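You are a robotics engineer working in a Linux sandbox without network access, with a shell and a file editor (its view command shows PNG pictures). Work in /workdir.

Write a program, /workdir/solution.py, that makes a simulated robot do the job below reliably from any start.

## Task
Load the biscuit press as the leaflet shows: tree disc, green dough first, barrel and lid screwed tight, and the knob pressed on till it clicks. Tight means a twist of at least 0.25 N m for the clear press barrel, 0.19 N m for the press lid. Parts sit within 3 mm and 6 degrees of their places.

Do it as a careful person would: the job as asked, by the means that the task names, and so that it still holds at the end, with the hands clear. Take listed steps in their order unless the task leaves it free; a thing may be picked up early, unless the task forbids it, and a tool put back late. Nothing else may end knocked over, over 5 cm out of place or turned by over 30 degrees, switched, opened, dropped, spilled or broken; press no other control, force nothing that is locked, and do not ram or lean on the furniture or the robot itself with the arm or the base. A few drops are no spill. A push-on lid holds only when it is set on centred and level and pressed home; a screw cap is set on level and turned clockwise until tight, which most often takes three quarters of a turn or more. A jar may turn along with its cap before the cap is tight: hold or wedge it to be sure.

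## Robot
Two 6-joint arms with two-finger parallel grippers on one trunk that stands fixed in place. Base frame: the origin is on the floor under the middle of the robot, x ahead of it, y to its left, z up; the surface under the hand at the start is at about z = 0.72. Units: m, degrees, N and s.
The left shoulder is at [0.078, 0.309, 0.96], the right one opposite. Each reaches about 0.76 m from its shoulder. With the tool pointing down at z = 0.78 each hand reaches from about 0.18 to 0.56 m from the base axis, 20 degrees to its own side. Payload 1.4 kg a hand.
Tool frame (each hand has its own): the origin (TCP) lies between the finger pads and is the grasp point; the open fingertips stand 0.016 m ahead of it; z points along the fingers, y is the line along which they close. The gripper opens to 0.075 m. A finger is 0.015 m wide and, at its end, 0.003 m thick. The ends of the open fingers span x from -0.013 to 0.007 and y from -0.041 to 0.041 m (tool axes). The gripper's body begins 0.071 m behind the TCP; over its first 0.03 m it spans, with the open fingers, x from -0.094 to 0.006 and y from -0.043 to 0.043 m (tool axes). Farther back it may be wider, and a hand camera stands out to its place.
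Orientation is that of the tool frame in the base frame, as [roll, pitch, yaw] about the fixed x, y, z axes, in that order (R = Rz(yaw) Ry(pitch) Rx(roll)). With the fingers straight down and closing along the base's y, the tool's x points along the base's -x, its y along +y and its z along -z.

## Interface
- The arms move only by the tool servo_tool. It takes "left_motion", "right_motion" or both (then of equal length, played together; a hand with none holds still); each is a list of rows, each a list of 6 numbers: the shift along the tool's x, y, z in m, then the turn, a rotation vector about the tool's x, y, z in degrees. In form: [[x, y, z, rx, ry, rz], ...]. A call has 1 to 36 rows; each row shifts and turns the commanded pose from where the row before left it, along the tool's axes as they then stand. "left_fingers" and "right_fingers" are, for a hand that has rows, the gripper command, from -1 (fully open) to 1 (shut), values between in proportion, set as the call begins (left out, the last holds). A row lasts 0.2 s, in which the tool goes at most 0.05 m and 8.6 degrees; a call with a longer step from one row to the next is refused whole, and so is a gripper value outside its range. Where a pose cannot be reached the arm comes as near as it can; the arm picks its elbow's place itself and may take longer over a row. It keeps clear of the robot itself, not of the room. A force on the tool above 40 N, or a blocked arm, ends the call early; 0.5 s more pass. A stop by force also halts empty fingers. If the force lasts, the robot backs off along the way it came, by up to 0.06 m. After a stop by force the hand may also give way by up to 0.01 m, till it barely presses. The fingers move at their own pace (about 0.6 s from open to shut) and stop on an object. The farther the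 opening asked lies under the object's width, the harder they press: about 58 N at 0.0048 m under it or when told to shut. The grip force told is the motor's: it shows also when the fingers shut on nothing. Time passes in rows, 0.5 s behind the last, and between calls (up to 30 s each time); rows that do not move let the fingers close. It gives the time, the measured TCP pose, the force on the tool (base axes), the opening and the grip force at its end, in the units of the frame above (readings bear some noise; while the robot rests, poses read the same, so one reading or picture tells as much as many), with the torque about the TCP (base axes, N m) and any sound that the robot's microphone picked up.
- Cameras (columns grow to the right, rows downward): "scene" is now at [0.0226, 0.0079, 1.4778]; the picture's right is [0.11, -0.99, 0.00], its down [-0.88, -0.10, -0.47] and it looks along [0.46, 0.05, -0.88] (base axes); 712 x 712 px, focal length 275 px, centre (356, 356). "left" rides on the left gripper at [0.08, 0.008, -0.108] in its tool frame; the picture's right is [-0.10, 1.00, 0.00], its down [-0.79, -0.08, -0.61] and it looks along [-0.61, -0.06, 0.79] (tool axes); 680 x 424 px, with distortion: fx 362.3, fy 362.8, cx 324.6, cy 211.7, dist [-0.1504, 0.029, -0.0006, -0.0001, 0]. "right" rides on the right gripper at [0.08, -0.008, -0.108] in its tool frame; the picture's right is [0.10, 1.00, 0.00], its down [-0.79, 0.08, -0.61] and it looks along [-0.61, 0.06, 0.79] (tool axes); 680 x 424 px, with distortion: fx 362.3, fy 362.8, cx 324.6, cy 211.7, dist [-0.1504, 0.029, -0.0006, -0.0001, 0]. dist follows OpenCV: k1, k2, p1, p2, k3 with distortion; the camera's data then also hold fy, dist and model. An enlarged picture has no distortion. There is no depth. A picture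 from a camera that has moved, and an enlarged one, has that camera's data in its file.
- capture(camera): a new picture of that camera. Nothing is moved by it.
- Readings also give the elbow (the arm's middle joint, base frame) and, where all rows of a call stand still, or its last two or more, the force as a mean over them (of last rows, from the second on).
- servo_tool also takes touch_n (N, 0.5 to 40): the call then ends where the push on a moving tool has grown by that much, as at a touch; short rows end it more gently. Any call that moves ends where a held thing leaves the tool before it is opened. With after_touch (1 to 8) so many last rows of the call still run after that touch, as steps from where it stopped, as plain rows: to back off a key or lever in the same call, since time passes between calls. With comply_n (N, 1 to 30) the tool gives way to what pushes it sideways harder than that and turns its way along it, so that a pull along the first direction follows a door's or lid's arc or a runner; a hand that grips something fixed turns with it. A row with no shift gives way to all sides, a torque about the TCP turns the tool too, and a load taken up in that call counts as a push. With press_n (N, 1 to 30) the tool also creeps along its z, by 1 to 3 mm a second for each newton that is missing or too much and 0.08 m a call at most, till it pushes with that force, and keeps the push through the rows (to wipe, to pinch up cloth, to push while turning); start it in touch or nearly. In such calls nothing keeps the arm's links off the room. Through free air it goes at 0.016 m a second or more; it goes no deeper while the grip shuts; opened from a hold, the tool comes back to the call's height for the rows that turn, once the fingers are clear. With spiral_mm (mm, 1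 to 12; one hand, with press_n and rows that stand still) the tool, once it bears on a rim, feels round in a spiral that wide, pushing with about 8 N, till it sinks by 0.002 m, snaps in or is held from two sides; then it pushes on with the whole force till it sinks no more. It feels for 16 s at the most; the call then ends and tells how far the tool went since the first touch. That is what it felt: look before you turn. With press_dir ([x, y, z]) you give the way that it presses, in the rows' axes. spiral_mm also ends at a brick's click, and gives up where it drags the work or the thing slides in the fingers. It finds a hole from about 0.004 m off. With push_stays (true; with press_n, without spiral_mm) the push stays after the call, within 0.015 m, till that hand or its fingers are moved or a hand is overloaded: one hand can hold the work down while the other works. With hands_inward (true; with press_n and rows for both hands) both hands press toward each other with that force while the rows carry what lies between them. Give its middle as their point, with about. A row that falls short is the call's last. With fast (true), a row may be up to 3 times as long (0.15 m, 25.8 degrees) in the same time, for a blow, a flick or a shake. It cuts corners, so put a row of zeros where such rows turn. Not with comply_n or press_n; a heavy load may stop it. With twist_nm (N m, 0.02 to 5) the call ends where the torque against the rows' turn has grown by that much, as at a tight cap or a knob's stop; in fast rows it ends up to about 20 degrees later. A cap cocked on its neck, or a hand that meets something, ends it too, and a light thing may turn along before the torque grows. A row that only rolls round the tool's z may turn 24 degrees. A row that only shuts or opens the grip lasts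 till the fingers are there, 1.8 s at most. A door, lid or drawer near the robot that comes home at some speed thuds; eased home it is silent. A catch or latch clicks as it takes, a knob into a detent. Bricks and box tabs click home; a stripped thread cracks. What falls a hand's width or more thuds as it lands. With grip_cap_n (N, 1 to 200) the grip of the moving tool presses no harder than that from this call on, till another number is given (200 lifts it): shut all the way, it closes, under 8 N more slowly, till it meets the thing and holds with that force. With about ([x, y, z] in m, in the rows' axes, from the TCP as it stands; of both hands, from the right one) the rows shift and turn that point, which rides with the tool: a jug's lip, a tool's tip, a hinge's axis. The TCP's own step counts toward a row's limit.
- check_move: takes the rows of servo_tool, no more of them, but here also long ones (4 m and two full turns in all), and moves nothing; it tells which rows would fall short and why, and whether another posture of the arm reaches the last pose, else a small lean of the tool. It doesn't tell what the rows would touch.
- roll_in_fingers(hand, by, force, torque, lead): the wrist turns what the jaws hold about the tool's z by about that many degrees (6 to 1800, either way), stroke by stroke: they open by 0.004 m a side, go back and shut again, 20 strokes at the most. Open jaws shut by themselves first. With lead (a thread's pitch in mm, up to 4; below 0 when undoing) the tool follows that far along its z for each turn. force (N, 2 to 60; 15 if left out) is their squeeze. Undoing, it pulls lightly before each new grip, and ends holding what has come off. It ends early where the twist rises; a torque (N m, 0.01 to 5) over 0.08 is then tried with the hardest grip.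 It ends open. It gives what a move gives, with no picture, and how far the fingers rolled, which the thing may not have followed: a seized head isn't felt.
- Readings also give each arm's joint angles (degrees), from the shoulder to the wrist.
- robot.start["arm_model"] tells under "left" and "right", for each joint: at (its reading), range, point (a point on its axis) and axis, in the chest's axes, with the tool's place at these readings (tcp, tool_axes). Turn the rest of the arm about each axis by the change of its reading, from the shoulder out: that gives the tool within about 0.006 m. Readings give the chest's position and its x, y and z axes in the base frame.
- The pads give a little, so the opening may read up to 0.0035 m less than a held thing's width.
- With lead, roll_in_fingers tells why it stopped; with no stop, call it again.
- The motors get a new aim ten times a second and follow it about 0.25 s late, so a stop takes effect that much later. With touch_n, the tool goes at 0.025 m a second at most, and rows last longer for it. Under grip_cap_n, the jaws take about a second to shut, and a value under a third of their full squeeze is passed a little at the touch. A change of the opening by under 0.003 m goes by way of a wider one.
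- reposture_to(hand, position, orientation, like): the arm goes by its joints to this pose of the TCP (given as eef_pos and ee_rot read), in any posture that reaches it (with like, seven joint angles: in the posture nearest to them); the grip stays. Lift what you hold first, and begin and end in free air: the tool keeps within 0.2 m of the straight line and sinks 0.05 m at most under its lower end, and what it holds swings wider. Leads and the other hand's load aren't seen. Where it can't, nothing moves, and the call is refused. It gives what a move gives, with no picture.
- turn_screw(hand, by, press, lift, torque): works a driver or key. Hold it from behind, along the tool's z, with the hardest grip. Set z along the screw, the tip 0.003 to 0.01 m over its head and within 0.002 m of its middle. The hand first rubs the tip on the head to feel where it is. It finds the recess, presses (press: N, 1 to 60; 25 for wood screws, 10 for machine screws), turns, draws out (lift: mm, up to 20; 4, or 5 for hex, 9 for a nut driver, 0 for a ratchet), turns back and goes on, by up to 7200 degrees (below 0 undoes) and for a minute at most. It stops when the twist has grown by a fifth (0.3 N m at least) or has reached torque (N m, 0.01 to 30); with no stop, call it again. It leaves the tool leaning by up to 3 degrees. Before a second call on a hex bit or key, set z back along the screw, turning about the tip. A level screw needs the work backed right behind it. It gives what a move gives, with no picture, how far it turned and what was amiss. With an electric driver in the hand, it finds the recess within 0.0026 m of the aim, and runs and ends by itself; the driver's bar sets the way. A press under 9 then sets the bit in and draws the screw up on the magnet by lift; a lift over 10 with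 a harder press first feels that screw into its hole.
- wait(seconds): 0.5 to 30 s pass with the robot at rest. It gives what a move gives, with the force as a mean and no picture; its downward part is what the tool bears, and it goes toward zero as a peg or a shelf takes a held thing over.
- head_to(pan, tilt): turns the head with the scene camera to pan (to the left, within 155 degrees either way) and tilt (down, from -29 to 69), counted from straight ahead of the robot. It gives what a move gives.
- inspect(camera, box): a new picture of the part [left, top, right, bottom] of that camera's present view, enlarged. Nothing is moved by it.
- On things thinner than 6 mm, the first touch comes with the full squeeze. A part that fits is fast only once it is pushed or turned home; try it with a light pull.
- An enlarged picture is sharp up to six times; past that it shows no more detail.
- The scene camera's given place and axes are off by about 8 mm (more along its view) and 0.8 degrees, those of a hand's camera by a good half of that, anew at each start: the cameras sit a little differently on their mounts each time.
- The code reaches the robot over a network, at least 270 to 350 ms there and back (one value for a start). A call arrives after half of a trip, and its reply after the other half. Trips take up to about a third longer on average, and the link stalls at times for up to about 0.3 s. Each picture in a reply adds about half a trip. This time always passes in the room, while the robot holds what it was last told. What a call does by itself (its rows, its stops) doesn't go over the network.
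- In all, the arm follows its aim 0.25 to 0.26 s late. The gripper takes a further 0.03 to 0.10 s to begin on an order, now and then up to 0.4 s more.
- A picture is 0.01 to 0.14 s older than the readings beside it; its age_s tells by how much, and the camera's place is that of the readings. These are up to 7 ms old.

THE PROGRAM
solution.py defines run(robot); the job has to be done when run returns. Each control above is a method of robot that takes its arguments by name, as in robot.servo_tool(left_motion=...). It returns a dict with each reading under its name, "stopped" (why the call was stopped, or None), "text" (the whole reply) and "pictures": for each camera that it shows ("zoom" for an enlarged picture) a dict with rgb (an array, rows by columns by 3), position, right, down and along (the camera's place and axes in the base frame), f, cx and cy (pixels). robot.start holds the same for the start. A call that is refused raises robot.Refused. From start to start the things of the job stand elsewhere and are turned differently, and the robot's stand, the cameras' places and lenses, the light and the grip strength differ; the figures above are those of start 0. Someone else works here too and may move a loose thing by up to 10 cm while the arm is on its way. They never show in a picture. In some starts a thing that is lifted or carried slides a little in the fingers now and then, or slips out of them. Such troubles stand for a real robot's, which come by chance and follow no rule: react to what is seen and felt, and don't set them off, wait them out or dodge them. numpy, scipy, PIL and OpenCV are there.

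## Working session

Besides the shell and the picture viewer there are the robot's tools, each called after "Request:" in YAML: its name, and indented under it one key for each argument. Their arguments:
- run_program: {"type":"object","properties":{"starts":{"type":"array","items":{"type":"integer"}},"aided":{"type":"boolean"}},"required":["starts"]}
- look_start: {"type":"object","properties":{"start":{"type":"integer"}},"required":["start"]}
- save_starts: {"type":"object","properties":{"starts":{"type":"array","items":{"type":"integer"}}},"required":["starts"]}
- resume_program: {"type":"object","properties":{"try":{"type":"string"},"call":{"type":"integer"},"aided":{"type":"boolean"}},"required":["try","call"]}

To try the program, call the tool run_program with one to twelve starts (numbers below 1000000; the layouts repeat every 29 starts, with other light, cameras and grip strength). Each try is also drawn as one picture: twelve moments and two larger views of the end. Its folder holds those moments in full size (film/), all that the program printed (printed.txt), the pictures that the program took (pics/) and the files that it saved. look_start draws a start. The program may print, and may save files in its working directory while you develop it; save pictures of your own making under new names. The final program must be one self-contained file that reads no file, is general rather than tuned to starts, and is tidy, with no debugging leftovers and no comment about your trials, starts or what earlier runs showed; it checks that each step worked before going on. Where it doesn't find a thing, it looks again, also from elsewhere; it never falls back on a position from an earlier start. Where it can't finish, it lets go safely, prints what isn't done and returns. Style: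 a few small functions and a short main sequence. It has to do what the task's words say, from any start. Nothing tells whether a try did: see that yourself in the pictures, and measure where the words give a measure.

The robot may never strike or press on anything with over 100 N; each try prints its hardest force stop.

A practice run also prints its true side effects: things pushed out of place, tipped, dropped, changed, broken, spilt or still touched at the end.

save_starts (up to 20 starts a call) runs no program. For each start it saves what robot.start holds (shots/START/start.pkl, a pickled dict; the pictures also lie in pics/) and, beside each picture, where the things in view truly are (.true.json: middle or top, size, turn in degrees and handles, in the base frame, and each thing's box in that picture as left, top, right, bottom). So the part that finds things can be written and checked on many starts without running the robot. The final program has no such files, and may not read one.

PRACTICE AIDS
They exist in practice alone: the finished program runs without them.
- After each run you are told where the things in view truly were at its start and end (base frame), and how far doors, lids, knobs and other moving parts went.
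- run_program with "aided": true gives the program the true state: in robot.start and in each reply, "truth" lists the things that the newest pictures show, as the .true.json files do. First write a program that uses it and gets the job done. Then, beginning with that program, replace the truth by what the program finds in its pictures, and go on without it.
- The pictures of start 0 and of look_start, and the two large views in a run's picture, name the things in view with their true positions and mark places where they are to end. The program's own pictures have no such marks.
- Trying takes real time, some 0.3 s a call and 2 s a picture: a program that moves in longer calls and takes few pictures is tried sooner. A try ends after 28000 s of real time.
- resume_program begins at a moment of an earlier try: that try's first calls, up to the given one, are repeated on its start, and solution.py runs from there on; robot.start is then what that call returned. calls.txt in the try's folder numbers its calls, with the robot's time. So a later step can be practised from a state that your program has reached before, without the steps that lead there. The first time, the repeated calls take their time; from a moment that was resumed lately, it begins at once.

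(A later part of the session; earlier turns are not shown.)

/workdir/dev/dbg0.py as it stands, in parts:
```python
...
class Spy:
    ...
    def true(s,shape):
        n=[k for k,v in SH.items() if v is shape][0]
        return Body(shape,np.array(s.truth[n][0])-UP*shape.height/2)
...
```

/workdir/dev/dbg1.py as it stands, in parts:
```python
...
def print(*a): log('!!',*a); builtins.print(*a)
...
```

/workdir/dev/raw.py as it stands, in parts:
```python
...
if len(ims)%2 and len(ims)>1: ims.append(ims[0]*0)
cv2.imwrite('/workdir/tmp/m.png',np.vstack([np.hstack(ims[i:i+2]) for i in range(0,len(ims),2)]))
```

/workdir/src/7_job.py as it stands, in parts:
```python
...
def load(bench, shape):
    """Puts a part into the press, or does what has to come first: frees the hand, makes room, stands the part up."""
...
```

Request:
run_program:
  starts: [26,55,84,21,50,23,52,27,56,85,25,54]
  aided: true

```text
start 26: the program ran to its end; ended at 821 s after 579 calls; force stops 0; side effects: none; picture: runs/063_start26/film.png
truly, at the start (base frame, m): biscuit press foot middle [0.568, -0.238, 0.733], turned -92.0 degrees; tree disc middle [0.297, 0.123, 0.741], turned -99.0 degrees; green dough roll middle [0.523, 0.201, 0.745], turned -63.0 degrees; cream dough roll middle [0.614, 0.133, 0.741], turned 58.0 degrees; press plunger middle [0.563, -0.02, 0.767], turned 42.0 degrees; clear press barrel middle [0.292, -0.169, 0.769], turned -97.0 degrees; press lid middle [0.415, 0.058, 0.728], turned 9.0 degrees; plunger knob middle [0.476, -0.185, 0.733], turned -165.0 degrees; star disc middle [0.284, 0.044, 0.741], turned -99.0 degrees; heart disc middle [0.31, 0.202, 0.741], turned -99.0 degrees; disc holder middle [0.297, 0.123, 0.73],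 turned -9.0 degrees
truly, at the end (base frame, m): biscuit press foot middle [0.396, -0.088, 0.733], turned -115.0 degrees; tree disc middle [0.396, -0.088, 0.735], turned -165.0 degrees; green dough roll middle [0.395, -0.089, 0.754], turned -161.0 degrees; cream dough roll middle [0.398, -0.087, 0.788], turned -64.0 degrees; press plunger middle [0.396, -0.088, 0.852], turned -3.0 degrees; clear press barrel middle [0.396, -0.088, 0.786], turned -46.0 degrees; press lid middle [0.396, -0.088, 0.834], turned 145.0 degrees; plunger knob middle [0.396, -0.088, 0.899], turned -116.0 degrees; heart disc middle [0.31, 0.202, 0.741], turned -99.0 degrees; disc holder middle [0.297, 0.123, 0.73], turned -9.0 degrees
there is no room to grip the cream dough roll
done

start 55: the program ran to its end; ended at 783 s after 575 calls; force stops 0; side effects: none; picture: runs/063_start55/film.png
truly, at the start (base frame, m): biscuit press foot middle [0.568, -0.238, 0.733], turned -92.0 degrees; tree disc middle [0.297, 0.123, 0.741], turned -99.0 degrees; green dough roll middle [0.523, 0.201, 0.745], turned -63.0 degrees; cream dough roll middle [0.614, 0.133, 0.741], turned 58.0 degrees; press plunger middle [0.563, -0.02, 0.767], turned 42.0 degrees; clear press barrel middle [0.292, -0.169, 0.769], turned -97.0 degrees; press lid middle [0.415, 0.058, 0.728], turned 9.0 degrees; plunger knob middle [0.476, -0.185, 0.733], turned -165.0 degrees; star disc middle [0.284, 0.044, 0.741], turned -99.0 degrees; heart disc middle [0.31, 0.202, 0.741], turned -99.0 degrees; disc holder middle [0.297, 0.123, 0.73], turned -9.0 degrees; dough board middle [0.549, 0.206, 0.724], turned 7.0 degrees
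truly, at the end (base frame, m): biscuit press foot middle [0.375, -0.077, 0.733], turned -107.0 degrees; tree disc middle [0.375, -0.078, 0.735], turned -173.0 degrees; green dough roll middle [0.373, -0.076, 0.754], turned -161.0 degrees; cream dough roll middle [0.375, -0.076, 0.788], turned -34.0 degrees; press plunger middle [0.375, -0.077, 0.852], turned 5.0 degrees; clear press barrel middle [0.375, -0.077, 0.786], turned -23.0 degrees; press lid middle [0.375, -0.077, 0.834], turned 144.0 degrees; plunger knob middle [0.375, -0.077, 0.899], turned -134.0 degrees; heart disc middle [0.31, 0.202, 0.741], turned -99.0 degrees
there is no room to grip the cream dough roll
done

start 84: the program ran to its end; ended at 751 s after 554 calls; force stops 0; side effects: none; picture: runs/063_start84/film.png
truly, at the start (base frame, m): biscuit press foot middle [0.568, -0.238, 0.733], turned -92.0 degrees; tree disc middle [0.297, 0.123, 0.741], turned -99.0 degrees; green dough roll middle [0.523, 0.201, 0.745], turned -63.0 degrees; cream dough roll middle [0.614, 0.133, 0.741], turned 58.0 degrees; press plunger middle [0.563, -0.02, 0.767], turned 42.0 degrees; clear press barrel middle [0.292, -0.169, 0.769], turned -97.0 degrees; press lid middle [0.415, 0.058, 0.728], turned 9.0 degrees; plunger knob middle [0.476, -0.185, 0.733], turned -165.0 degrees; heart disc middle [0.31, 0.202, 0.741], turned -99.0 degrees; disc holder middle [0.297, 0.123, 0.73], turned -9.0 degrees; star disc middle [0.284, 0.044, 0.741], turned -99.0 degrees; dough board middle [0.549, 0.206, 0.724], turned 7.0 degrees; leaflet middle [0.752, 0.078, 0.853], turned -89.0 degrees
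truly, at the end (base frame, m): biscuit press foot middle [0.376, -0.085, 0.733], turned -101.0 degrees; tree disc middle [0.376, -0.085, 0.735], turned -163.0 degrees; green dough roll middle [0.375, -0.084, 0.754], turned -159.0 degrees; cream dough roll middle [0.374, -0.085, 0.788], turned -99.0 degrees; press plunger middle [0.376, -0.085, 0.852], turned -4.0 degrees; clear press barrel middle [0.376, -0.085, 0.786], turned -21.0 degrees; press lid middle [0.376, -0.085, 0.834], turned 146.0 degrees; plunger knob middle [0.376, -0.085, 0.899], turned -125.0 degrees; heart disc middle [0.31, 0.202, 0.741], turned -99.0 degrees
done

start 21: the program ran to its end; ended at 827 s after 616 calls; force stops 0; side effects: none; picture: runs/063_start21/film.png
truly, at the start (base frame, m): biscuit press foot middle [0.262, -0.303, 0.733], turned -80.0 degrees; tree disc middle [0.378, 0.005, 0.741], turned -64.0 degrees; green dough roll middle [0.535, 0.104, 0.745], turned -11.0 degrees; cream dough roll middle [0.542, -0.217, 0.737], turned 169.0 degrees; press plunger middle [0.572, -0.355, 0.767], turned 43.0 degrees; clear press barrel middle [0.568, -0.028, 0.769], turned 11.0 degrees; press lid middle [0.375, -0.198, 0.728], turned 31.0 degrees; plunger knob middle [0.382, -0.359, 0.733], turned -143.0 degrees; heart disc middle [0.343, 0.077, 0.741], turned -64.0 degrees; dough board middle [0.557, 0.114, 0.724], turned 1.0 degrees; star disc middle [0.412, -0.067, 0.741], turned -64.0 degrees; disc holder middle [0.378, 0.005, 0.73], turned 26.0 degrees
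truly, at the end (base frame, m): biscuit press foot middle [0.418, 0.149, 0.733], turned 117.0 degrees; green dough roll middle [0.419, 0.148, 0.754], turned -25.0 degrees; cream dough roll middle [0.417, 0.15, 0.788], turned 155.0 degrees; press plunger middle [0.418, 0.149, 0.852], turned 31.0 degrees; clear press barrel middle [0.418, 0.149, 0.786], turned 37.0 degrees; press lid middle [0.418, 0.149, 0.834], turned 146.0 degrees; plunger knob middle [0.418, 0.149, 0.899], turned -131.0 degrees
done

start 50: the program ran to its end; ended at 757 s after 564 calls; force stops 0; side effects: none; picture: runs/063_start50/film.png
truly, at the start (base frame, m): biscuit press foot middle [0.262, -0.303, 0.733], turned -80.0 degrees; tree disc middle [0.378, 0.005, 0.741], turned -64.0 degrees; green dough roll middle [0.535, 0.104, 0.745], turned -11.0 degrees; cream dough roll middle [0.542, -0.217, 0.737], turned 169.0 degrees; press plunger middle [0.572, -0.355, 0.767], turned 43.0 degrees; clear press barrel middle [0.568, -0.028, 0.769], turned 11.0 degrees; press lid middle [0.375, -0.198, 0.728], turned 31.0 degrees; plunger knob middle [0.382, -0.359, 0.733], turned -143.0 degrees; heart disc middle [0.343, 0.077, 0.741], turned -64.0 degrees; dough board middle [0.557, 0.114, 0.724], turned 1.0 degrees; star disc middle [0.412, -0.067, 0.741], turned -64.0 degrees; disc holder middle [0.378, 0.005, 0.73], turned 26.0 degrees
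truly, at the end (base frame, m): biscuit press foot middle [0.405, 0.157, 0.733], turned -30.0 degrees; green dough roll middle [0.404, 0.158, 0.754], turned -115.0 degrees; cream dough roll middle [0.407, 0.158, 0.788], turned 164.0 degrees; press plunger middle [0.405, 0.158, 0.852], turned 40.0 degrees; clear press barrel middle [0.405, 0.157, 0.786], turned 31.0 degrees; press lid middle [0.405, 0.157, 0.834], turned 155.0 degrees; plunger knob middle [0.405, 0.158, 0.899], turned -22.0 degrees
done

start 23: the program ran to its end; ended at 807 s after 565 calls; force stops 0; side effects: none; picture: runs/063_start23/film.png
truly, at the start (base frame, m): biscuit press foot middle [0.374, 0.135, 0.733], turned 166.0 degrees; tree disc middle [0.403, 0.313, 0.741], turned -91.0 degrees; green dough roll middle [0.602, 0.161, 0.737], turned -102.0 degrees; cream dough roll middle [0.244, 0.14, 0.737], turned -39.0 degrees; press plunger middle [0.406, -0.248, 0.767], turned 147.0 degrees; clear press barrel middle [0.565, -0.152, 0.769], turned -53.0 degrees; press lid middle [0.268, -0.089, 0.728], turned -27.0 degrees; plunger knob middle [0.525, 0.142, 0.733], turned -119.0 degrees; star disc middle [0.401, 0.233, 0.741], turned -91.0 degrees; disc holder middle [0.403, 0.313, 0.73], turned -1.0 degrees; heart disc middle [0.404, 0.393, 0.741], turned -91.0 degrees; dough board middle [0.51, 0.31, 0.724], turned 0.0 degrees
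truly, at the end (base frame, m): biscuit press foot middle [0.363, 0.034, 0.733], turned 54.0 degrees; tree disc middle [0.364, 0.034, 0.735], turned 57.0 degrees; green dough roll middle [0.362, 0.035, 0.754], turned 144.0 degrees; cream dough roll middle [0.361, 0.035, 0.788], turned -30.0 degrees; press plunger middle [0.362, 0.034, 0.852], turned 136.0 degrees; clear press barrel middle [0.363, 0.034, 0.786], turned 106.0 degrees; press lid middle [0.363, 0.034, 0.834], turned 62.0 degrees; plunger knob middle [0.362, 0.034, 0.899], turned 174.0 degrees; heart disc middle [0.404, 0.393, 0.741], turned -91.0 degrees; disc holder middle [0.403, 0.313, 0.73], turned -1.0 degrees; star disc middle [0.401, 0.233, 0.741], turned -91.0 degrees; dough board middle [0.51, 0.31, 0.724], turned 0.0 degrees; icing pen pack middle [0.4, -0.84, 0.75], turned -95.0 degrees; sprinkle tin middle [0.31, -0.88, 0.753], turned -90.0 degrees; ginger star pack middle [0.495, -0.845, 0.753], turned -86.0 degrees
there is no room to grip the press barrel
the plunger knob is not where it was
done

start 52: the program ran to its end; ended at 907 s after 603 calls; force stops 0; side effects: none; picture: runs/063_start52/film.png
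truly, at the start (base frame, m): biscuit press foot middle [0.374, 0.135, 0.733], turned 166.0 degrees; tree disc middle [0.403, 0.313, 0.741], turned -91.0 degrees; green dough roll middle [0.602, 0.161, 0.737], turned -102.0 degrees; cream dough roll middle [0.244, 0.14, 0.737], turned -39.0 degrees; press plunger middle [0.406, -0.248, 0.767], turned 147.0 degrees; clear press barrel middle [0.565, -0.152, 0.769], turned -53.0 degrees; press lid middle [0.268, -0.089, 0.728], turned -27.0 degrees; plunger knob middle [0.525, 0.142, 0.733], turned -119.0 degrees; star disc middle [0.401, 0.233, 0.741], turned -91.0 degrees; disc holder middle [0.403, 0.313, 0.73], turned -1.0 degrees; heart disc middle [0.404, 0.393, 0.741], turned -91.0 degrees; dough board middle [0.51, 0.31, 0.724], turned 0.0 degrees
truly, at the end (base frame, m): biscuit press foot middle [0.366, 0.044, 0.733], turned 52.0 degrees; tree disc middle [0.367, 0.044, 0.735], turned 55.0 degrees; green dough roll middle [0.367, 0.043, 0.754], turned 145.0 degrees; cream dough roll middle [0.366, 0.045, 0.788], turned -42.0 degrees; press plunger middle [0.367, 0.044, 0.852], turned 134.0 degrees; clear press barrel middle [0.366, 0.044, 0.786], turned 105.0 degrees; press lid middle [0.366, 0.044, 0.834], turned 70.0 degrees; plunger knob middle [0.367, 0.044, 0.899], turned -161.0 degrees; heart disc middle [0.404, 0.393, 0.741], turned -91.0 degrees; disc holder middle [0.403, 0.313, 0.73], turned -1.0 degrees; star disc middle [0.401, 0.233, 0.741], turned -91.0 degrees; dough board middle [0.51, 0.31, 0.724], turned 0.0 degrees; icing pen pack middle [0.4, -0.84, 0.75], turned -95.0 degrees; sprinkle tin middle [0.31, -0.88, 0.753], turned -90.0 degrees; ginger star pack middle [0.495, -0.845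, 0.753], turned -86.0 degrees
there is no room to grip the press barrel
done

start 27: the program ran to its end; ended at 810 s after 564 calls; force stops 0; side effects: none; picture: runs/063_start27/film.png
truly, at the start (base frame, m): biscuit press foot middle [0.338, -0.261, 0.733], turned -33.0 degrees; tree disc middle [0.387, 0.118, 0.741], turned -82.0 degrees; green dough roll middle [0.239, 0.074, 0.737], turned 164.0 degrees; cream dough roll middle [0.528, -0.007, 0.738], turned 5.0 degrees; press plunger middle [0.432, -0.183, 0.767], turned 134.0 degrees; clear press barrel middle [0.462, -0.46, 0.769], turned 65.0 degrees; press lid middle [0.337, -0.14, 0.728], turned 119.0 degrees; plunger knob middle [0.472, -0.311, 0.733], turned 177.0 degrees; star disc middle [0.398, 0.038, 0.741], turned -82.0 degrees; disc holder middle [0.387, 0.118, 0.73], turned 8.0 degrees; heart disc middle [0.376, 0.197, 0.741], turned -82.0 degrees; dough board middle [0.514, 0.112, 0.724], turned 4.0 degrees
truly, at the end (base frame, m): biscuit press foot middle [0.314, -0.043, 0.733], turned -53.0 degrees; tree disc middle [0.315, -0.043, 0.735], turned 155.0 degrees; green dough roll middle [0.314, -0.042, 0.754], turned 128.0 degrees; cream dough roll middle [0.314, -0.043, 0.788], turned 79.0 degrees; press plunger middle [0.314, -0.043, 0.852], turned 135.0 degrees; clear press barrel middle [0.314, -0.043, 0.786], turned -105.0 degrees; press lid middle [0.314, -0.043, 0.834], turned -32.0 degrees; plunger knob middle [0.314, -0.043, 0.899], turned -110.0 degrees; heart disc middle [0.376, 0.197, 0.741], turned -82.0 degrees
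done

start 56: the program ran to its end; ended at 783 s after 529 calls; force stops 0; side effects: none; picture: runs/063_start56/film.png
truly, at the start (base frame, m): biscuit press foot middle [0.338, -0.261, 0.733], turned -33.0 degrees; tree disc middle [0.387, 0.118, 0.741], turned -82.0 degrees; green dough roll middle [0.239, 0.074, 0.737], turned 164.0 degrees; cream dough roll middle [0.528, -0.007, 0.738], turned 5.0 degrees; press plunger middle [0.432, -0.183, 0.767], turned 134.0 degrees; clear press barrel middle [0.462, -0.46, 0.769], turned 65.0 degrees; press lid middle [0.337, -0.14, 0.728], turned 119.0 degrees; plunger knob middle [0.472, -0.311, 0.733], turned 177.0 degrees; star disc middle [0.398, 0.038, 0.741], turned -82.0 degrees; disc holder middle [0.387, 0.118, 0.73], turned 8.0 degrees; heart disc middle [0.376, 0.197, 0.741], turned -82.0 degrees; dough board middle [0.514, 0.112, 0.724], turned 4.0 degrees
truly, at the end (base frame, m): biscuit press foot middle [0.406, -0.082, 0.733], turned -85.0 degrees; tree disc middle [0.405, -0.082, 0.735], turned -141.0 degrees; green dough roll middle [0.406, -0.081, 0.754], turned 177.0 degrees; cream dough roll middle [0.405, -0.081, 0.788], turned 70.0 degrees; press plunger middle [0.406, -0.082, 0.852], turned 107.0 degrees; clear press barrel middle [0.406, -0.082, 0.786], turned -157.0 degrees; press lid middle [0.406, -0.082, 0.834], turned -103.0 degrees; plunger knob middle [0.406, -0.082, 0.899], turned -141.0 degrees; heart disc middle [0.375, 0.197, 0.741], turned -82.0 degrees
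done

start 85: the program ran to its end; ended at 787 s after 554 calls; force stops 0; side effects: none; picture: runs/063_start85/film.png
truly, at the start (base frame, m): biscuit press foot middle [0.338, -0.261, 0.733], turned -33.0 degrees; tree disc middle [0.387, 0.118, 0.741], turned -82.0 degrees; green dough roll middle [0.239, 0.074, 0.737], turned 164.0 degrees; cream dough roll middle [0.528, -0.007, 0.738], turned 5.0 degrees; press plunger middle [0.432, -0.183, 0.767], turned 134.0 degrees; clear press barrel middle [0.462, -0.46, 0.769], turned 65.0 degrees; press lid middle [0.337, -0.14, 0.728], turned 119.0 degrees; plunger knob middle [0.472, -0.311, 0.733], turned 177.0 degrees; star disc middle [0.398, 0.038, 0.741], turned -82.0 degrees; disc holder middle [0.387, 0.118, 0.73], turned 8.0 degrees; heart disc middle [0.376, 0.197, 0.741], turned -82.0 degrees; dough board middle [0.514, 0.112, 0.724], turned 4.0 degrees
truly, at the end (base frame, m): biscuit press foot middle [0.321, -0.06, 0.733], turned -65.0 degrees; tree disc middle [0.322, -0.06, 0.735], turned 166.0 degrees; green dough roll middle [0.322, -0.059, 0.754], turned 140.0 degrees; cream dough roll middle [0.322, -0.061, 0.788], turned -66.0 degrees; press plunger middle [0.322, -0.06, 0.852], turned 130.0 degrees; clear press barrel middle [0.321, -0.06, 0.786], turned -105.0 degrees; press lid middle [0.321, -0.06, 0.834], turned -109.0 degrees; plunger knob middle [0.322, -0.06, 0.899], turned -102.0 degrees; heart disc middle [0.376, 0.197, 0.741], turned -82.0 degrees
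done

start 25: the program ran to its end; ended at 788 s after 556 calls; force stops 0; side effects: none; picture: runs/063_start25/film.png
truly, at the start (base frame, m): biscuit press foot middle [0.489, -0.333, 0.733], turned -77.0 degrees; tree disc middle [0.354, 0.11, 0.741], turned -88.0 degrees; green dough roll middle [0.468, 0.191, 0.737], turned -68.0 degrees; cream dough roll middle [0.472, -0.214, 0.737], turned 29.0 degrees; press plunger middle [0.388, -0.129, 0.767], turned 46.0 degrees; clear press barrel middle [0.677, 0.134, 0.769], turned 9.0 degrees; press lid middle [0.579, 0.003, 0.728], turned -27.0 degrees; plunger knob middle [0.653, -0.324, 0.733], turned 158.0 degrees; star disc middle [0.358, 0.03, 0.741], turned -88.0 degrees; disc holder middle [0.354, 0.11, 0.73], turned 2.0 degrees; heart disc middle [0.351, 0.19, 0.741], turned -88.0 degrees; dough board middle [0.56, 0.16, 0.724], turned 0.0 degrees
truly, at the end (base frame, m): biscuit press foot middle [0.285, -0.081, 0.733], turned -71.0 degrees; tree disc middle [0.286, -0.08, 0.735], turned 167.0 degrees; cream dough roll middle [0.285, -0.082, 0.788], turned 38.0 degrees; press plunger middle [0.286, -0.08, 0.852], turned 20.0 degrees; clear press barrel middle [0.285, -0.081, 0.786], turned -49.0 degrees; press lid middle [0.285, -0.081, 0.834], turned 154.0 degrees; plunger knob middle [0.286, -0.08, 0.899], turned -111.0 degrees; heart disc middle [0.351, 0.19, 0.741], turned -88.0 degrees
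done

start 54: the program ran to its end; ended at 806 s after 590 calls; force stops 0; side effects: none; picture: runs/063_start54/film.png
truly, at the start (base frame, m): biscuit press foot middle [0.489, -0.333, 0.733], turned -77.0 degrees; tree disc middle [0.354, 0.11, 0.741], turned -88.0 degrees; green dough roll middle [0.468, 0.191, 0.737], turned -68.0 degrees; cream dough roll middle [0.472, -0.214, 0.737], turned 29.0 degrees; press plunger middle [0.388, -0.129, 0.767], turned 46.0 degrees; clear press barrel middle [0.677, 0.134, 0.769], turned 9.0 degrees; press lid middle [0.579, 0.003, 0.728], turned -27.0 degrees; plunger knob middle [0.653, -0.324, 0.733], turned 158.0 degrees; star disc middle [0.358, 0.03, 0.741], turned -88.0 degrees; disc holder middle [0.354, 0.11, 0.73], turned 2.0 degrees; heart disc middle [0.351, 0.19, 0.741], turned -88.0 degrees; dough board middle [0.56, 0.16, 0.724], turned 0.0 degrees
truly, at the end (base frame, m): biscuit press foot middle [0.316, -0.067, 0.733], turned -79.0 degrees; tree disc middle [0.317, -0.067, 0.735], turned 170.0 degrees; cream dough roll middle [0.317, -0.067, 0.788], turned 37.0 degrees; press plunger middle [0.316, -0.066, 0.852], turned 29.0 degrees; clear press barrel middle [0.316, -0.067, 0.786], turned -36.0 degrees; press lid middle [0.316, -0.067, 0.834], turned 147.0 degrees; plunger knob middle [0.316, -0.066, 0.899], turned -121.0 degrees; heart disc middle [0.351, 0.19, 0.741], turned -88.0 degrees
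done
```

```bash
cd /workdir && for r in 25 54; do grep -o "|green \[[^|]*" runs/063_start$r/log.txt | tail -1;  grep -o "|foot \[[^|]*" runs/063_start$r/log.txt | tail -1; done; for r in 21 50; do grep -o "|tree \[[^|]*" runs/063_start$r/log.txt | tail -1; grep -o "|foot \[[^|]*" runs/063_start$r/log.txt | tail -1; done; python3 dev/sm.py 063; ls runs/062_start25/film
```

```text
|green [287, -81, 754] y174.0 t0 
|foot [285, -81, 733] y-71.0 t0 
|green [314, -67, 754] y-171.0 t0 
|foot [316, -67, 733] y-79.0 t0 
|tree [418, 150, 735] y-140.0 t0 
|foot [418, 149, 733] y117.0 t0 
|tree [404, 158, 735] y-141.0 t0 
|foot [405, 157, 733] y-30.0 t0 
063_start21 | foo <18:short: row 1 (row 1: the arm would meet the robot's body; short by 0.082 m > r25down | tre l15 x2 z13. | bar l40down | bar l15 x3 z20.8 | T z20.6 z20.9 z19.3 z17.8 z16.4 [54 49] z16.3 | gre l20 x3 z16. | cre r35 x3 z50. | plu r45down | plu l15 x3 z85. | lid r40 x9 z109.2 | T z109.9 z109.5 z108. z106.5 [26] z105.1 [44 51] z105. | kno r40 x7 z165.4 
   !!@616 !! done real 1314 cpu 93
063_start23 | foo l15down | tre l15 x2 z13.1 | bar 
   !!@73 !! there is no room to grip the barrel | bar r25down | bar r15 x3 z20.9 | T z20.7 z20.9 z19.5 z17.9 z16.5 [51 48] z16.3 | gre l35 x3 z16. | cre l0 x3 z50. | plu r15 x5 z85.3 | lid r15 x7 z109.5 | T z110. z109.5 z108. z106.6 [29] z105. [44 49] z105. | kno 
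   !!@527 !! the knob is not where it was | kno l15 x3 z165.2 
   !!@565 !! done real 1349 cpu 118
063_start25 knob138!![40.8 -16.3 -0.2] | foo r15down knob139!![40.8 -16.3 -0.2] | tre l15 x2 z13.1 knob139!![40.8 -16.3 -0.2] | bar l40down knob137!![40.8 -16.3 -0.2] | bar l15 x3 z21.2 knob139!![40.8 -16.3 -0.2] | T z20.9 z21.1 z19.7 z18.1 z16.6 [47 52] z16.6 knob138!![40.8 -16.3 -0.2] | gre l20 x3 z16. knob139!![40.8 -16.3 -0.3] | cre r15 x5 z50. knob139!![40.8 -16.3 -0.2] | plu r15 x4 z85.4 knob138!![40.8 -16.3 -0.2] | lid r30 x7 z109.8 knob137!![40.8 -16.3 -0.2] | T z110. z109.9 z108.6 z106.9 [30] z105.5 [33 49] z105.5 knob137!![40.8 -16.3 -0.2] | kno r30 x4 z165.7(0.2,1.8,t0.5,m0.96) 
   !!@556 !! done real 1338 cpu 114
063_start26 | foo r15down | tre l20 x3 z13.(0.5,-1.3,t0.1,m0.99) | bar r5 x3 z20.8 | T z20.7 z20.9 z19.3 z18. z16.4 [41 42] z16.3 | gre l25 x3 z16. | cre 
   !!@259 !! there is no room to grip the cream | cre l60down | cre l20 x4 z50. | plu r30 x3 z85. | lid r15 x9 z109.6 | T z109.9 z109.7 z108.2 z106.8 [37] z105.3 [47 57] z105.4 | kno r15 x4 z165.8 
   !!@579 !! done real 1305 cpu 96
063_start27 | foo r15down | tre l15 x4 z13.1 | bar r15 x3 z20.9 | T z20.6 z20.8 z19.3 z17.9 z16.4 [40 47] z16.3 | gre l15 x3 z16. | cre r50down | cre r15 x3 z50. | plu r15 x3 z85.2 | lid r5 x7 z109.3 | T z109.8 z109.7 z108.1 z106.8 z105.4 [46 61] z105.2 | kno r15 x3 z165.4 
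   !!@564 !! done real 1338 cpu 111
063_start50 | foo <16:short: row 1 (row 1: the arm would meet the robot's body; short by 0.066 m > r30down | tre l15 x2 z13.1 | bar l40down | bar l15 x3 z20.8 | T z20.5 z20.7 z19.2 z17.7 z16.3 [50 59] z16.2 | gre l25 x3 z16. | cre r35 x4 z50. | plu r30 x5 z85. | lid r40 x8 z109.1 | T z109.9 z109.4 z107.9 z106.5 [31] z105.1 [59 55] z104.9 | kno r40 x4 z165.3 
   !!@564 !! done real 1219 cpu 73
063_start52 | foo l15down | tre l15 x2 z13.2 | bar 
   !!@77 !! there is no room to grip the barrel | bar r25down | bar r15 x3 z21.3 | T z20.7 z20.8 z19.3 z17.9 z16.4 [44 38] z16.2 | gre l30 x4 z16. | cre l0 x3 z50. | plu r15 x5 z84.5 | lid r15 x8 z109.8 | T z109.9 z109.2 z108. z106.2 [31] z104.8 [70 58] z104.8 | kno l15 x7 z165.2 
   !!@603 !! done real 1573 cpu 192
063_start54 | foo r15down | tre l15 x2 z12.8 | bar l40down | bar l15 x3 z20.6 | T z20.5 z20.6 z19.1 z17.7 z16.2 [40 48] z16.1 | gre l15 x3 z16. | cre r15 x3 z50. | plu r0 x5 z85.1 | lid r30 x13 z109.5 | T z109.7 z109.7 z108.2 z106.7 [40] z105.3 [47 55] z105.3 | kno r30 x8 z165.7(0.3,1.5,t0.8,m0.98) 
   !!@590 !! done real 1337 cpu 78
063_start55 | foo r15down | tre l15 x2 z13.1 | bar r5 x3 z20.6 | T z20.5 z20.7 z19.1 z17.7 z16.2 [41 55] z16.2 | gre l20 x3 z16. | cre 
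   !!@253 !! there is no room to grip the cream | cre l50down | cre l20 x4 z50. | plu r30 x4 z85. | lid r15 x8 z109.3 | T z109.7 z109.6 z107.9 z106.5 [30] z105. [38 59] z105.1 | kno r15 x4 z165.4 
   !!@575 !! done real 1293 cpu 100
063_start56 | foo r10down | tre l20 x2 z13.2 | bar r10 x3 z20.9 | T z20.8 z21. z19.4 z17.9 z16.4 [62 42] z16.3 | gre l40 x3 z16. | cre r45 x3 z50. | plu r15 x4 z85. | lid r35 x7 z109.3 | T z109.9 z109.7 z108.2 z106.6 [37] z105.3 [57 62] z105.3 | kno r15 x3 z165.7 
   !!@529 !! done real 1309 cpu 105
063_start84 | foo r15down | tre l15 x4 z13.1 | bar r5 x3 z20.9 | T z20.7 z21. z19.5 z18. z16.5 [52 57] z16.4 | gre l20 x3 z16. | cre l50down | cre l35 x4 z50. | plu r30 x3 z85. | lid r15 x7 z109.6 | T z110. z109.6 z108.3 z106.6 [34] z105.2 [53 51] z105.1 | kno r15 x3 z165.4 
   !!@554 !! done real 1227 cpu 94
063_start85 | foo r15down | tre l15 x2 z12.7 | bar r10 x3 z20.8 | T z20.7 z20.9 z19.4 z17.8 z16.4 [59 54] z16.4 | gre l15 x3 z16. | cre l40down | cre l15 x3 z50. | plu r15 x5 z85.4 | lid r40 x7 z109.3 | T z110. z109.8 z108.2 z106.7 z105.3 [64 48] z105.3 | kno r15 x3 z165.4 
   !!@554 !! done real 1271 cpu 111
00_0s.png
01_40s.png
02_68s.png
03_111s.png
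04_138s.png
05_192s.png
06_241s.png
07_333s.png
08_419s.png
09_577s.png
10_677s.png
11_762s.png
```

View /workdir/runs/062_start25/film.png

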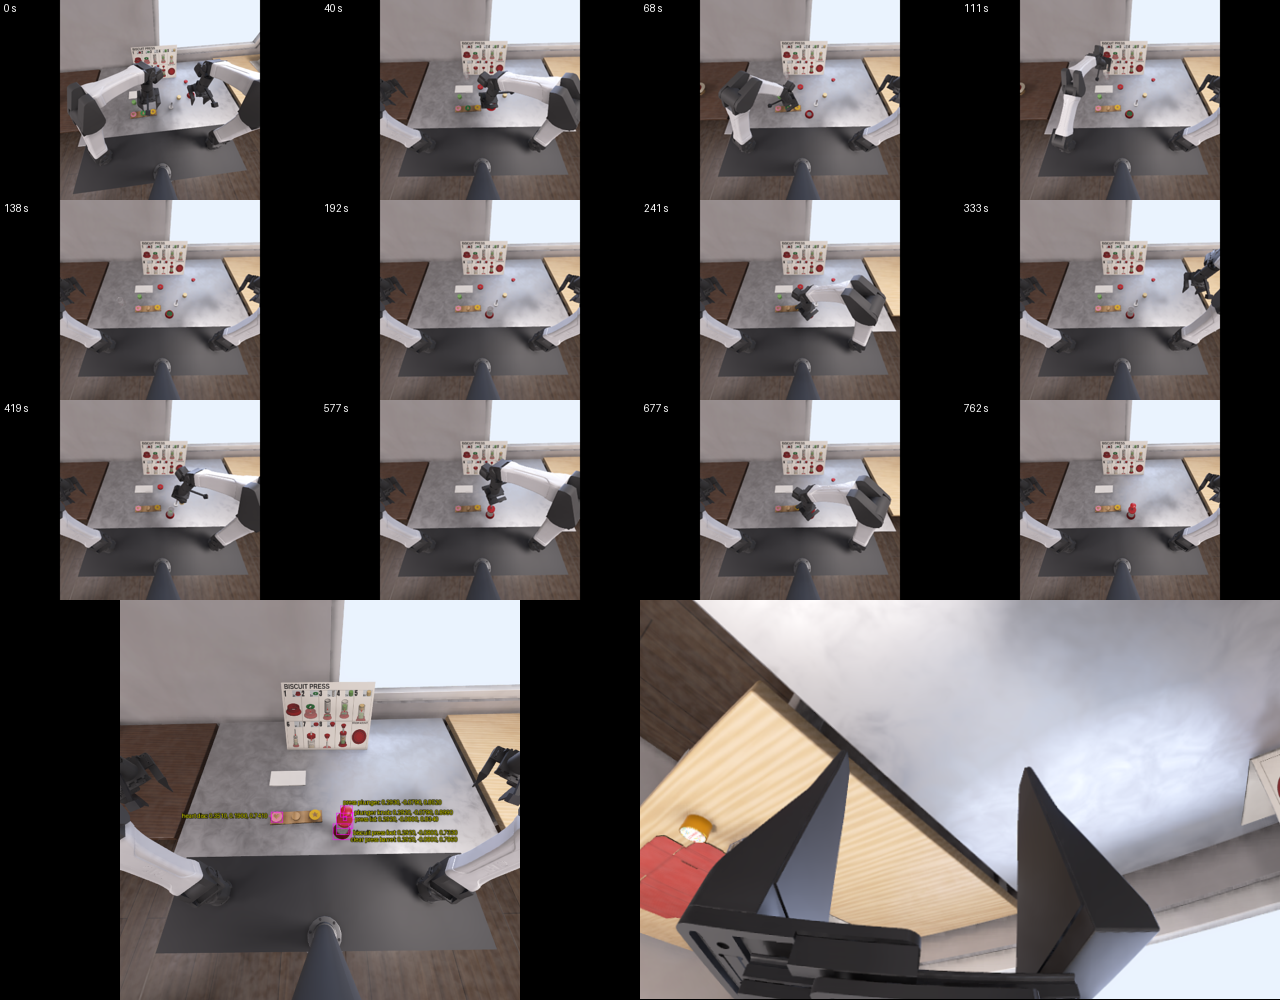

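```bash
cd /workdir && cat > dev/sheet.py <<'E'
# contact sheet of an unaided run's zoom pictures: run, first index, count
import sys,glob,cv2,numpy as np
T=[]
for a in sys.argv[1:]:
    run,i,n=a.split(':'); F=sorted(glob.glob(f'/workdir/runs/{run}/pics/*_zoom.png'),key=lambda f:int(f.split('/')[-1].split('_')[0]))
    for k,f in list(enumerate(F))[int(i):int(i)+int(n)]:
        im=cv2.imread(f); s=min(300/im.shape[1],200/im.shape[0]); im=cv2.resize(im,None,fx=s,fy=s,interpolation=cv2.INTER_AREA); t=np.zeros((200,300,3),np.uint8); t[:im.shape[0],:im.shape[1]]=im
        cv2.putText(t,f"{run[-2:]}/{k}:{f.split('/')[-1][:3]}",(3,14),0,.45,(0,255,255),1); T.append(t)
while len(T)%5: T.append(T[0]*0)
cv2.imwrite('/workdir/tmp/m.png',np.vstack([np.hstack(T[i:i+5]) for i in range(0,len(T),5)]))
E
python3 dev/sheet.py 062_start23:2:10 062_start27:2:10
```

```text
(no output)
```

View /workdir/tmp/m.png

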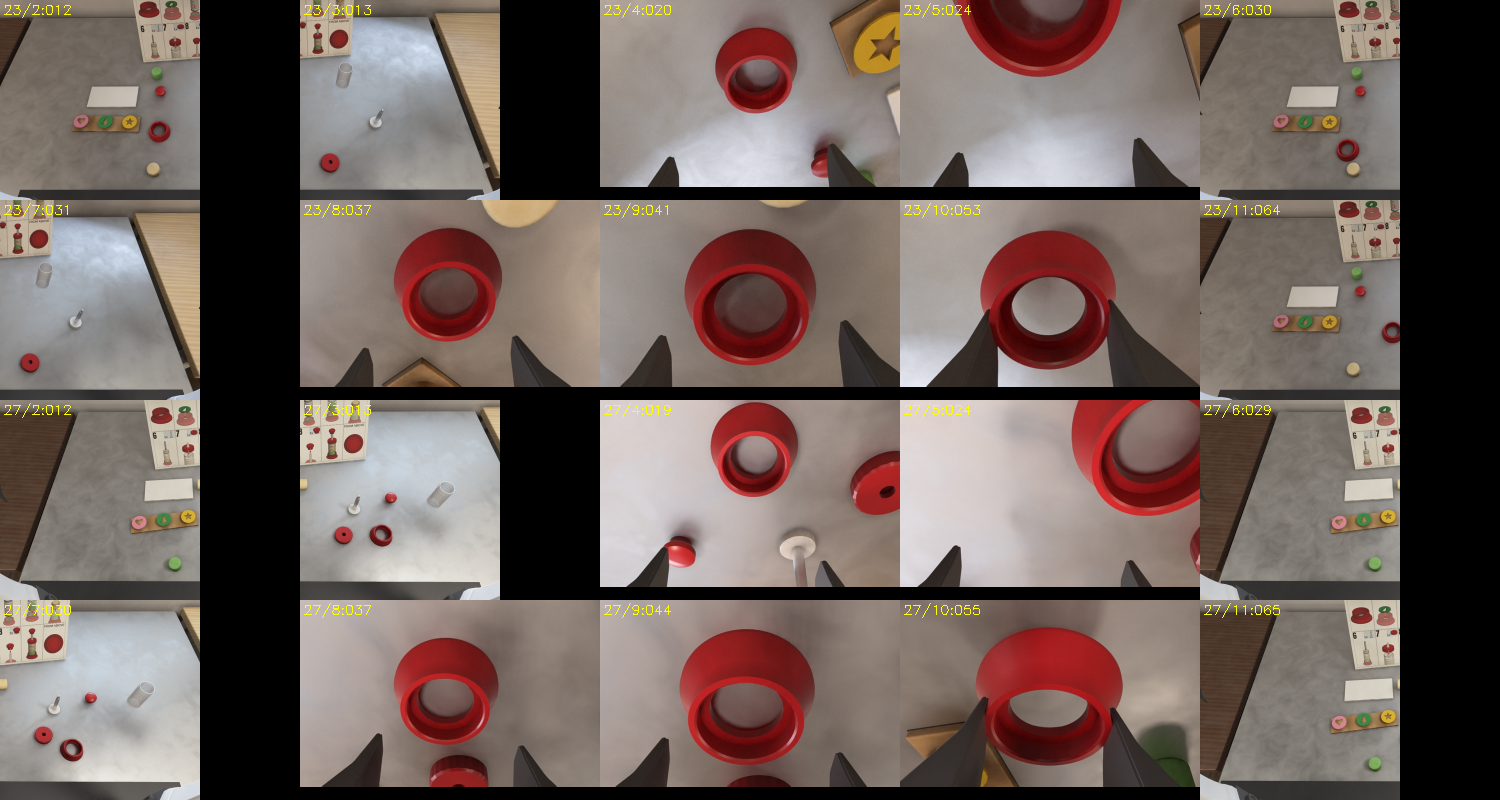

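```bash
cd /workdir && python3 dev/sheet.py 062_start27:48:25
```

```text
(no output)
```

View /workdir/tmp/m.png

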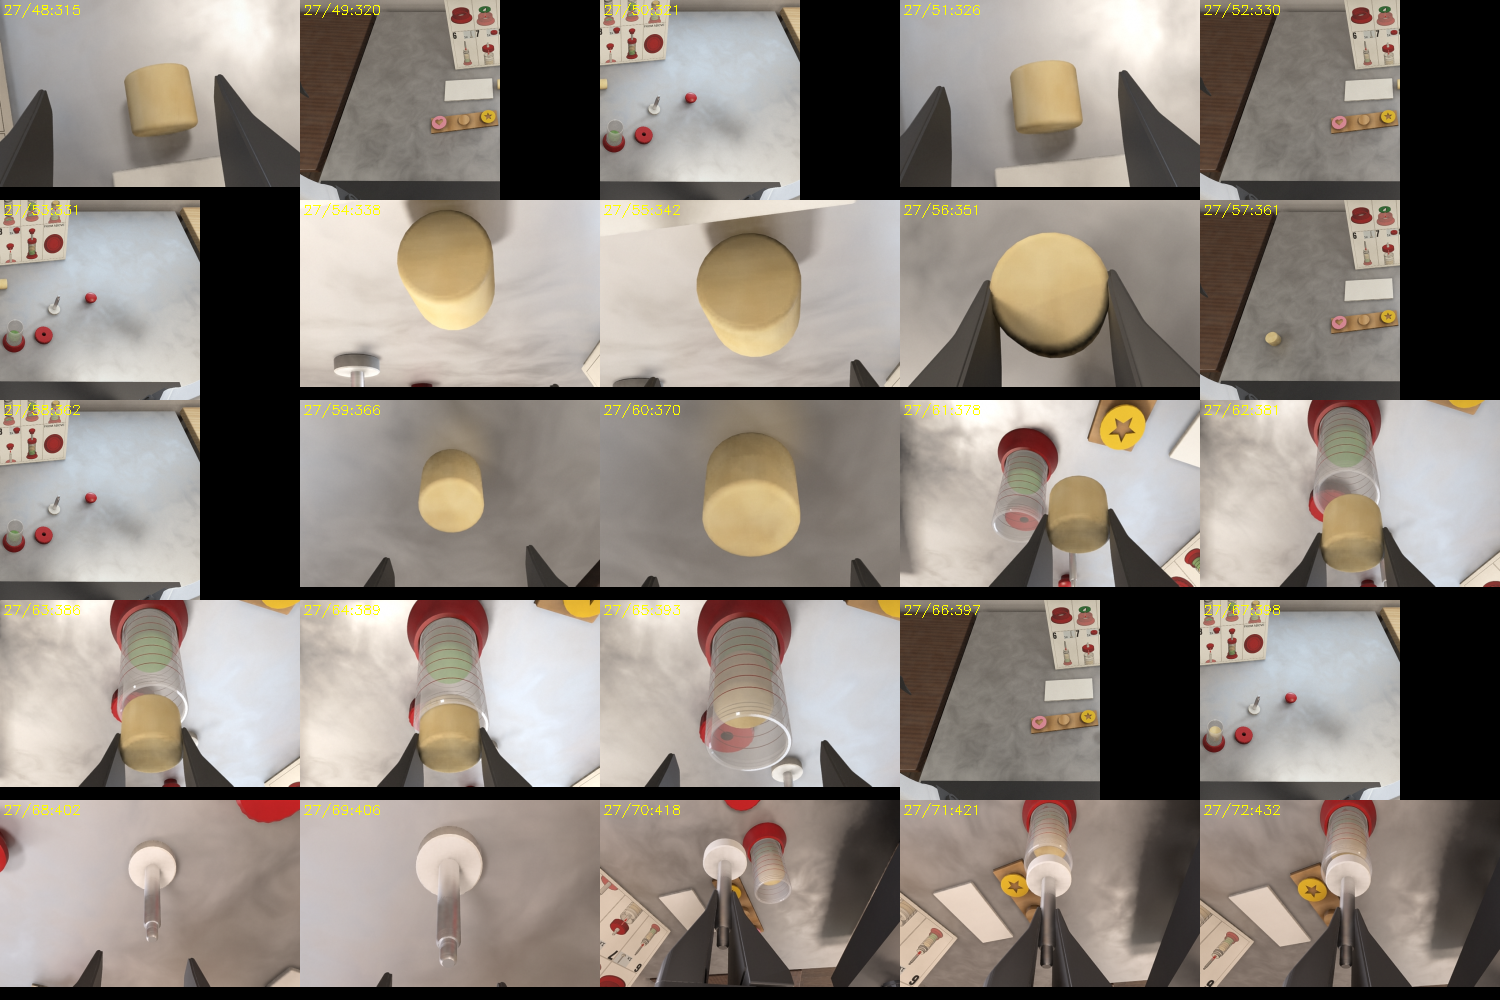

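```bash
cd /workdir && for r in 27 56 85 26 55 84; do echo $r $(grep -o "|cream \[[^|]*" runs/063_start$r/log.txt | sed -n '1p;$p'); done; for f in runs/0[456]*/log.txt; do for c in green cream tree; do l=$(grep -o "|$c \[[^|]*" $f | tail -1); case "$l" in *t1[5-8][0-9]*) echo $f $l;; esac; done; done; python3 - <<'E'
import json,glob
d=json.load(open(glob.glob('/workdir/shots/0/pics/*scene*.true.json')[0]))
for t in (d if isinstance(d,list) else d['things']):
    if 'roll' in t['name'] or 'tree' in t['name']: print(t)
E
python3 -c "
import cv2,numpy as np
a=[cv2.imread(f'runs/062_start27/pics/{n}_zoom.png') for n in (315,342,370,351)]
cv2.imwrite('tmp/m.png',np.vstack([np.hstack(a[:2]),np.hstack(a[2:])]) if len({x.shape for x in a})==1 else np.vstack([np.hstack([cv2.resize(x,(680,424)) for x in a[i:i+2]]) for i in (0,2)]))"
```

```text
27 |cream [460, -399, 823] y51.0 t4 |cream [314, -43, 788] y79.0 t0
56 |cream [532, -6, 738] y7.0 t91 |cream [405, -81, 788] y70.0 t0
85 |cream [339, 387, 839] y74.0 t177 |cream [322, -61, 788] y-66.0 t180
26 |cream [614, 134, 741] y58.0 t19 |cream [398, -87, 788] y-64.0 t0
55 |cream [613, 131, 742] y58.0 t19 |cream [375, -76, 788] y-34.0 t0
84 |cream [614, 134, 741] y58.0 t19 |cream [374, -85, 788] y-99.0 t0
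runs/041_start1/log.txt |green [332, 4, 754] y-17.0 t180
runs/041_start1/log.txt |cream [335, 3, 788] y17.0 t180
runs/041_start1/log.txt |tree [332, 3, 735] y177.0 t180
runs/043_start35/log.txt |cream [596, 12, 737] y-59.0 t180
runs/043_start35/log.txt |tree [325, -76, 735] y91.0 t180
runs/060_start245/log.txt |green [343, -25, 754] y178.0 t180
runs/063_start85/log.txt |cream [322, -61, 788] y-66.0 t180
{'name': 'tree disc', 'centre': [0.372, 0.242, 0.741], 'size': [0.047, 0.047, 0.003], 'yaw': -126.0, 'tilt': 0, 'foot_top_z': [0.74, 0.743], 'box': [283, 354, 299, 368]}
{'name': 'green dough roll', 'centre': [0.544, 0.133, 0.742], 'size': [0.037, 0.037, 0.034], 'yaw': -103.0, 'tilt': 21, 'foot_top_z': [0.718, 0.766], 'box': [329, 311, 342, 326]}
{'name': 'cream dough roll', 'centre': [0.529, 0.413, 0.737], 'size': [0.037, 0.037, 0.034], 'yaw': -5.0, 'tilt': 0, 'foot_top_z': [0.72, 0.754], 'box': [244, 307, 258, 321]}
```

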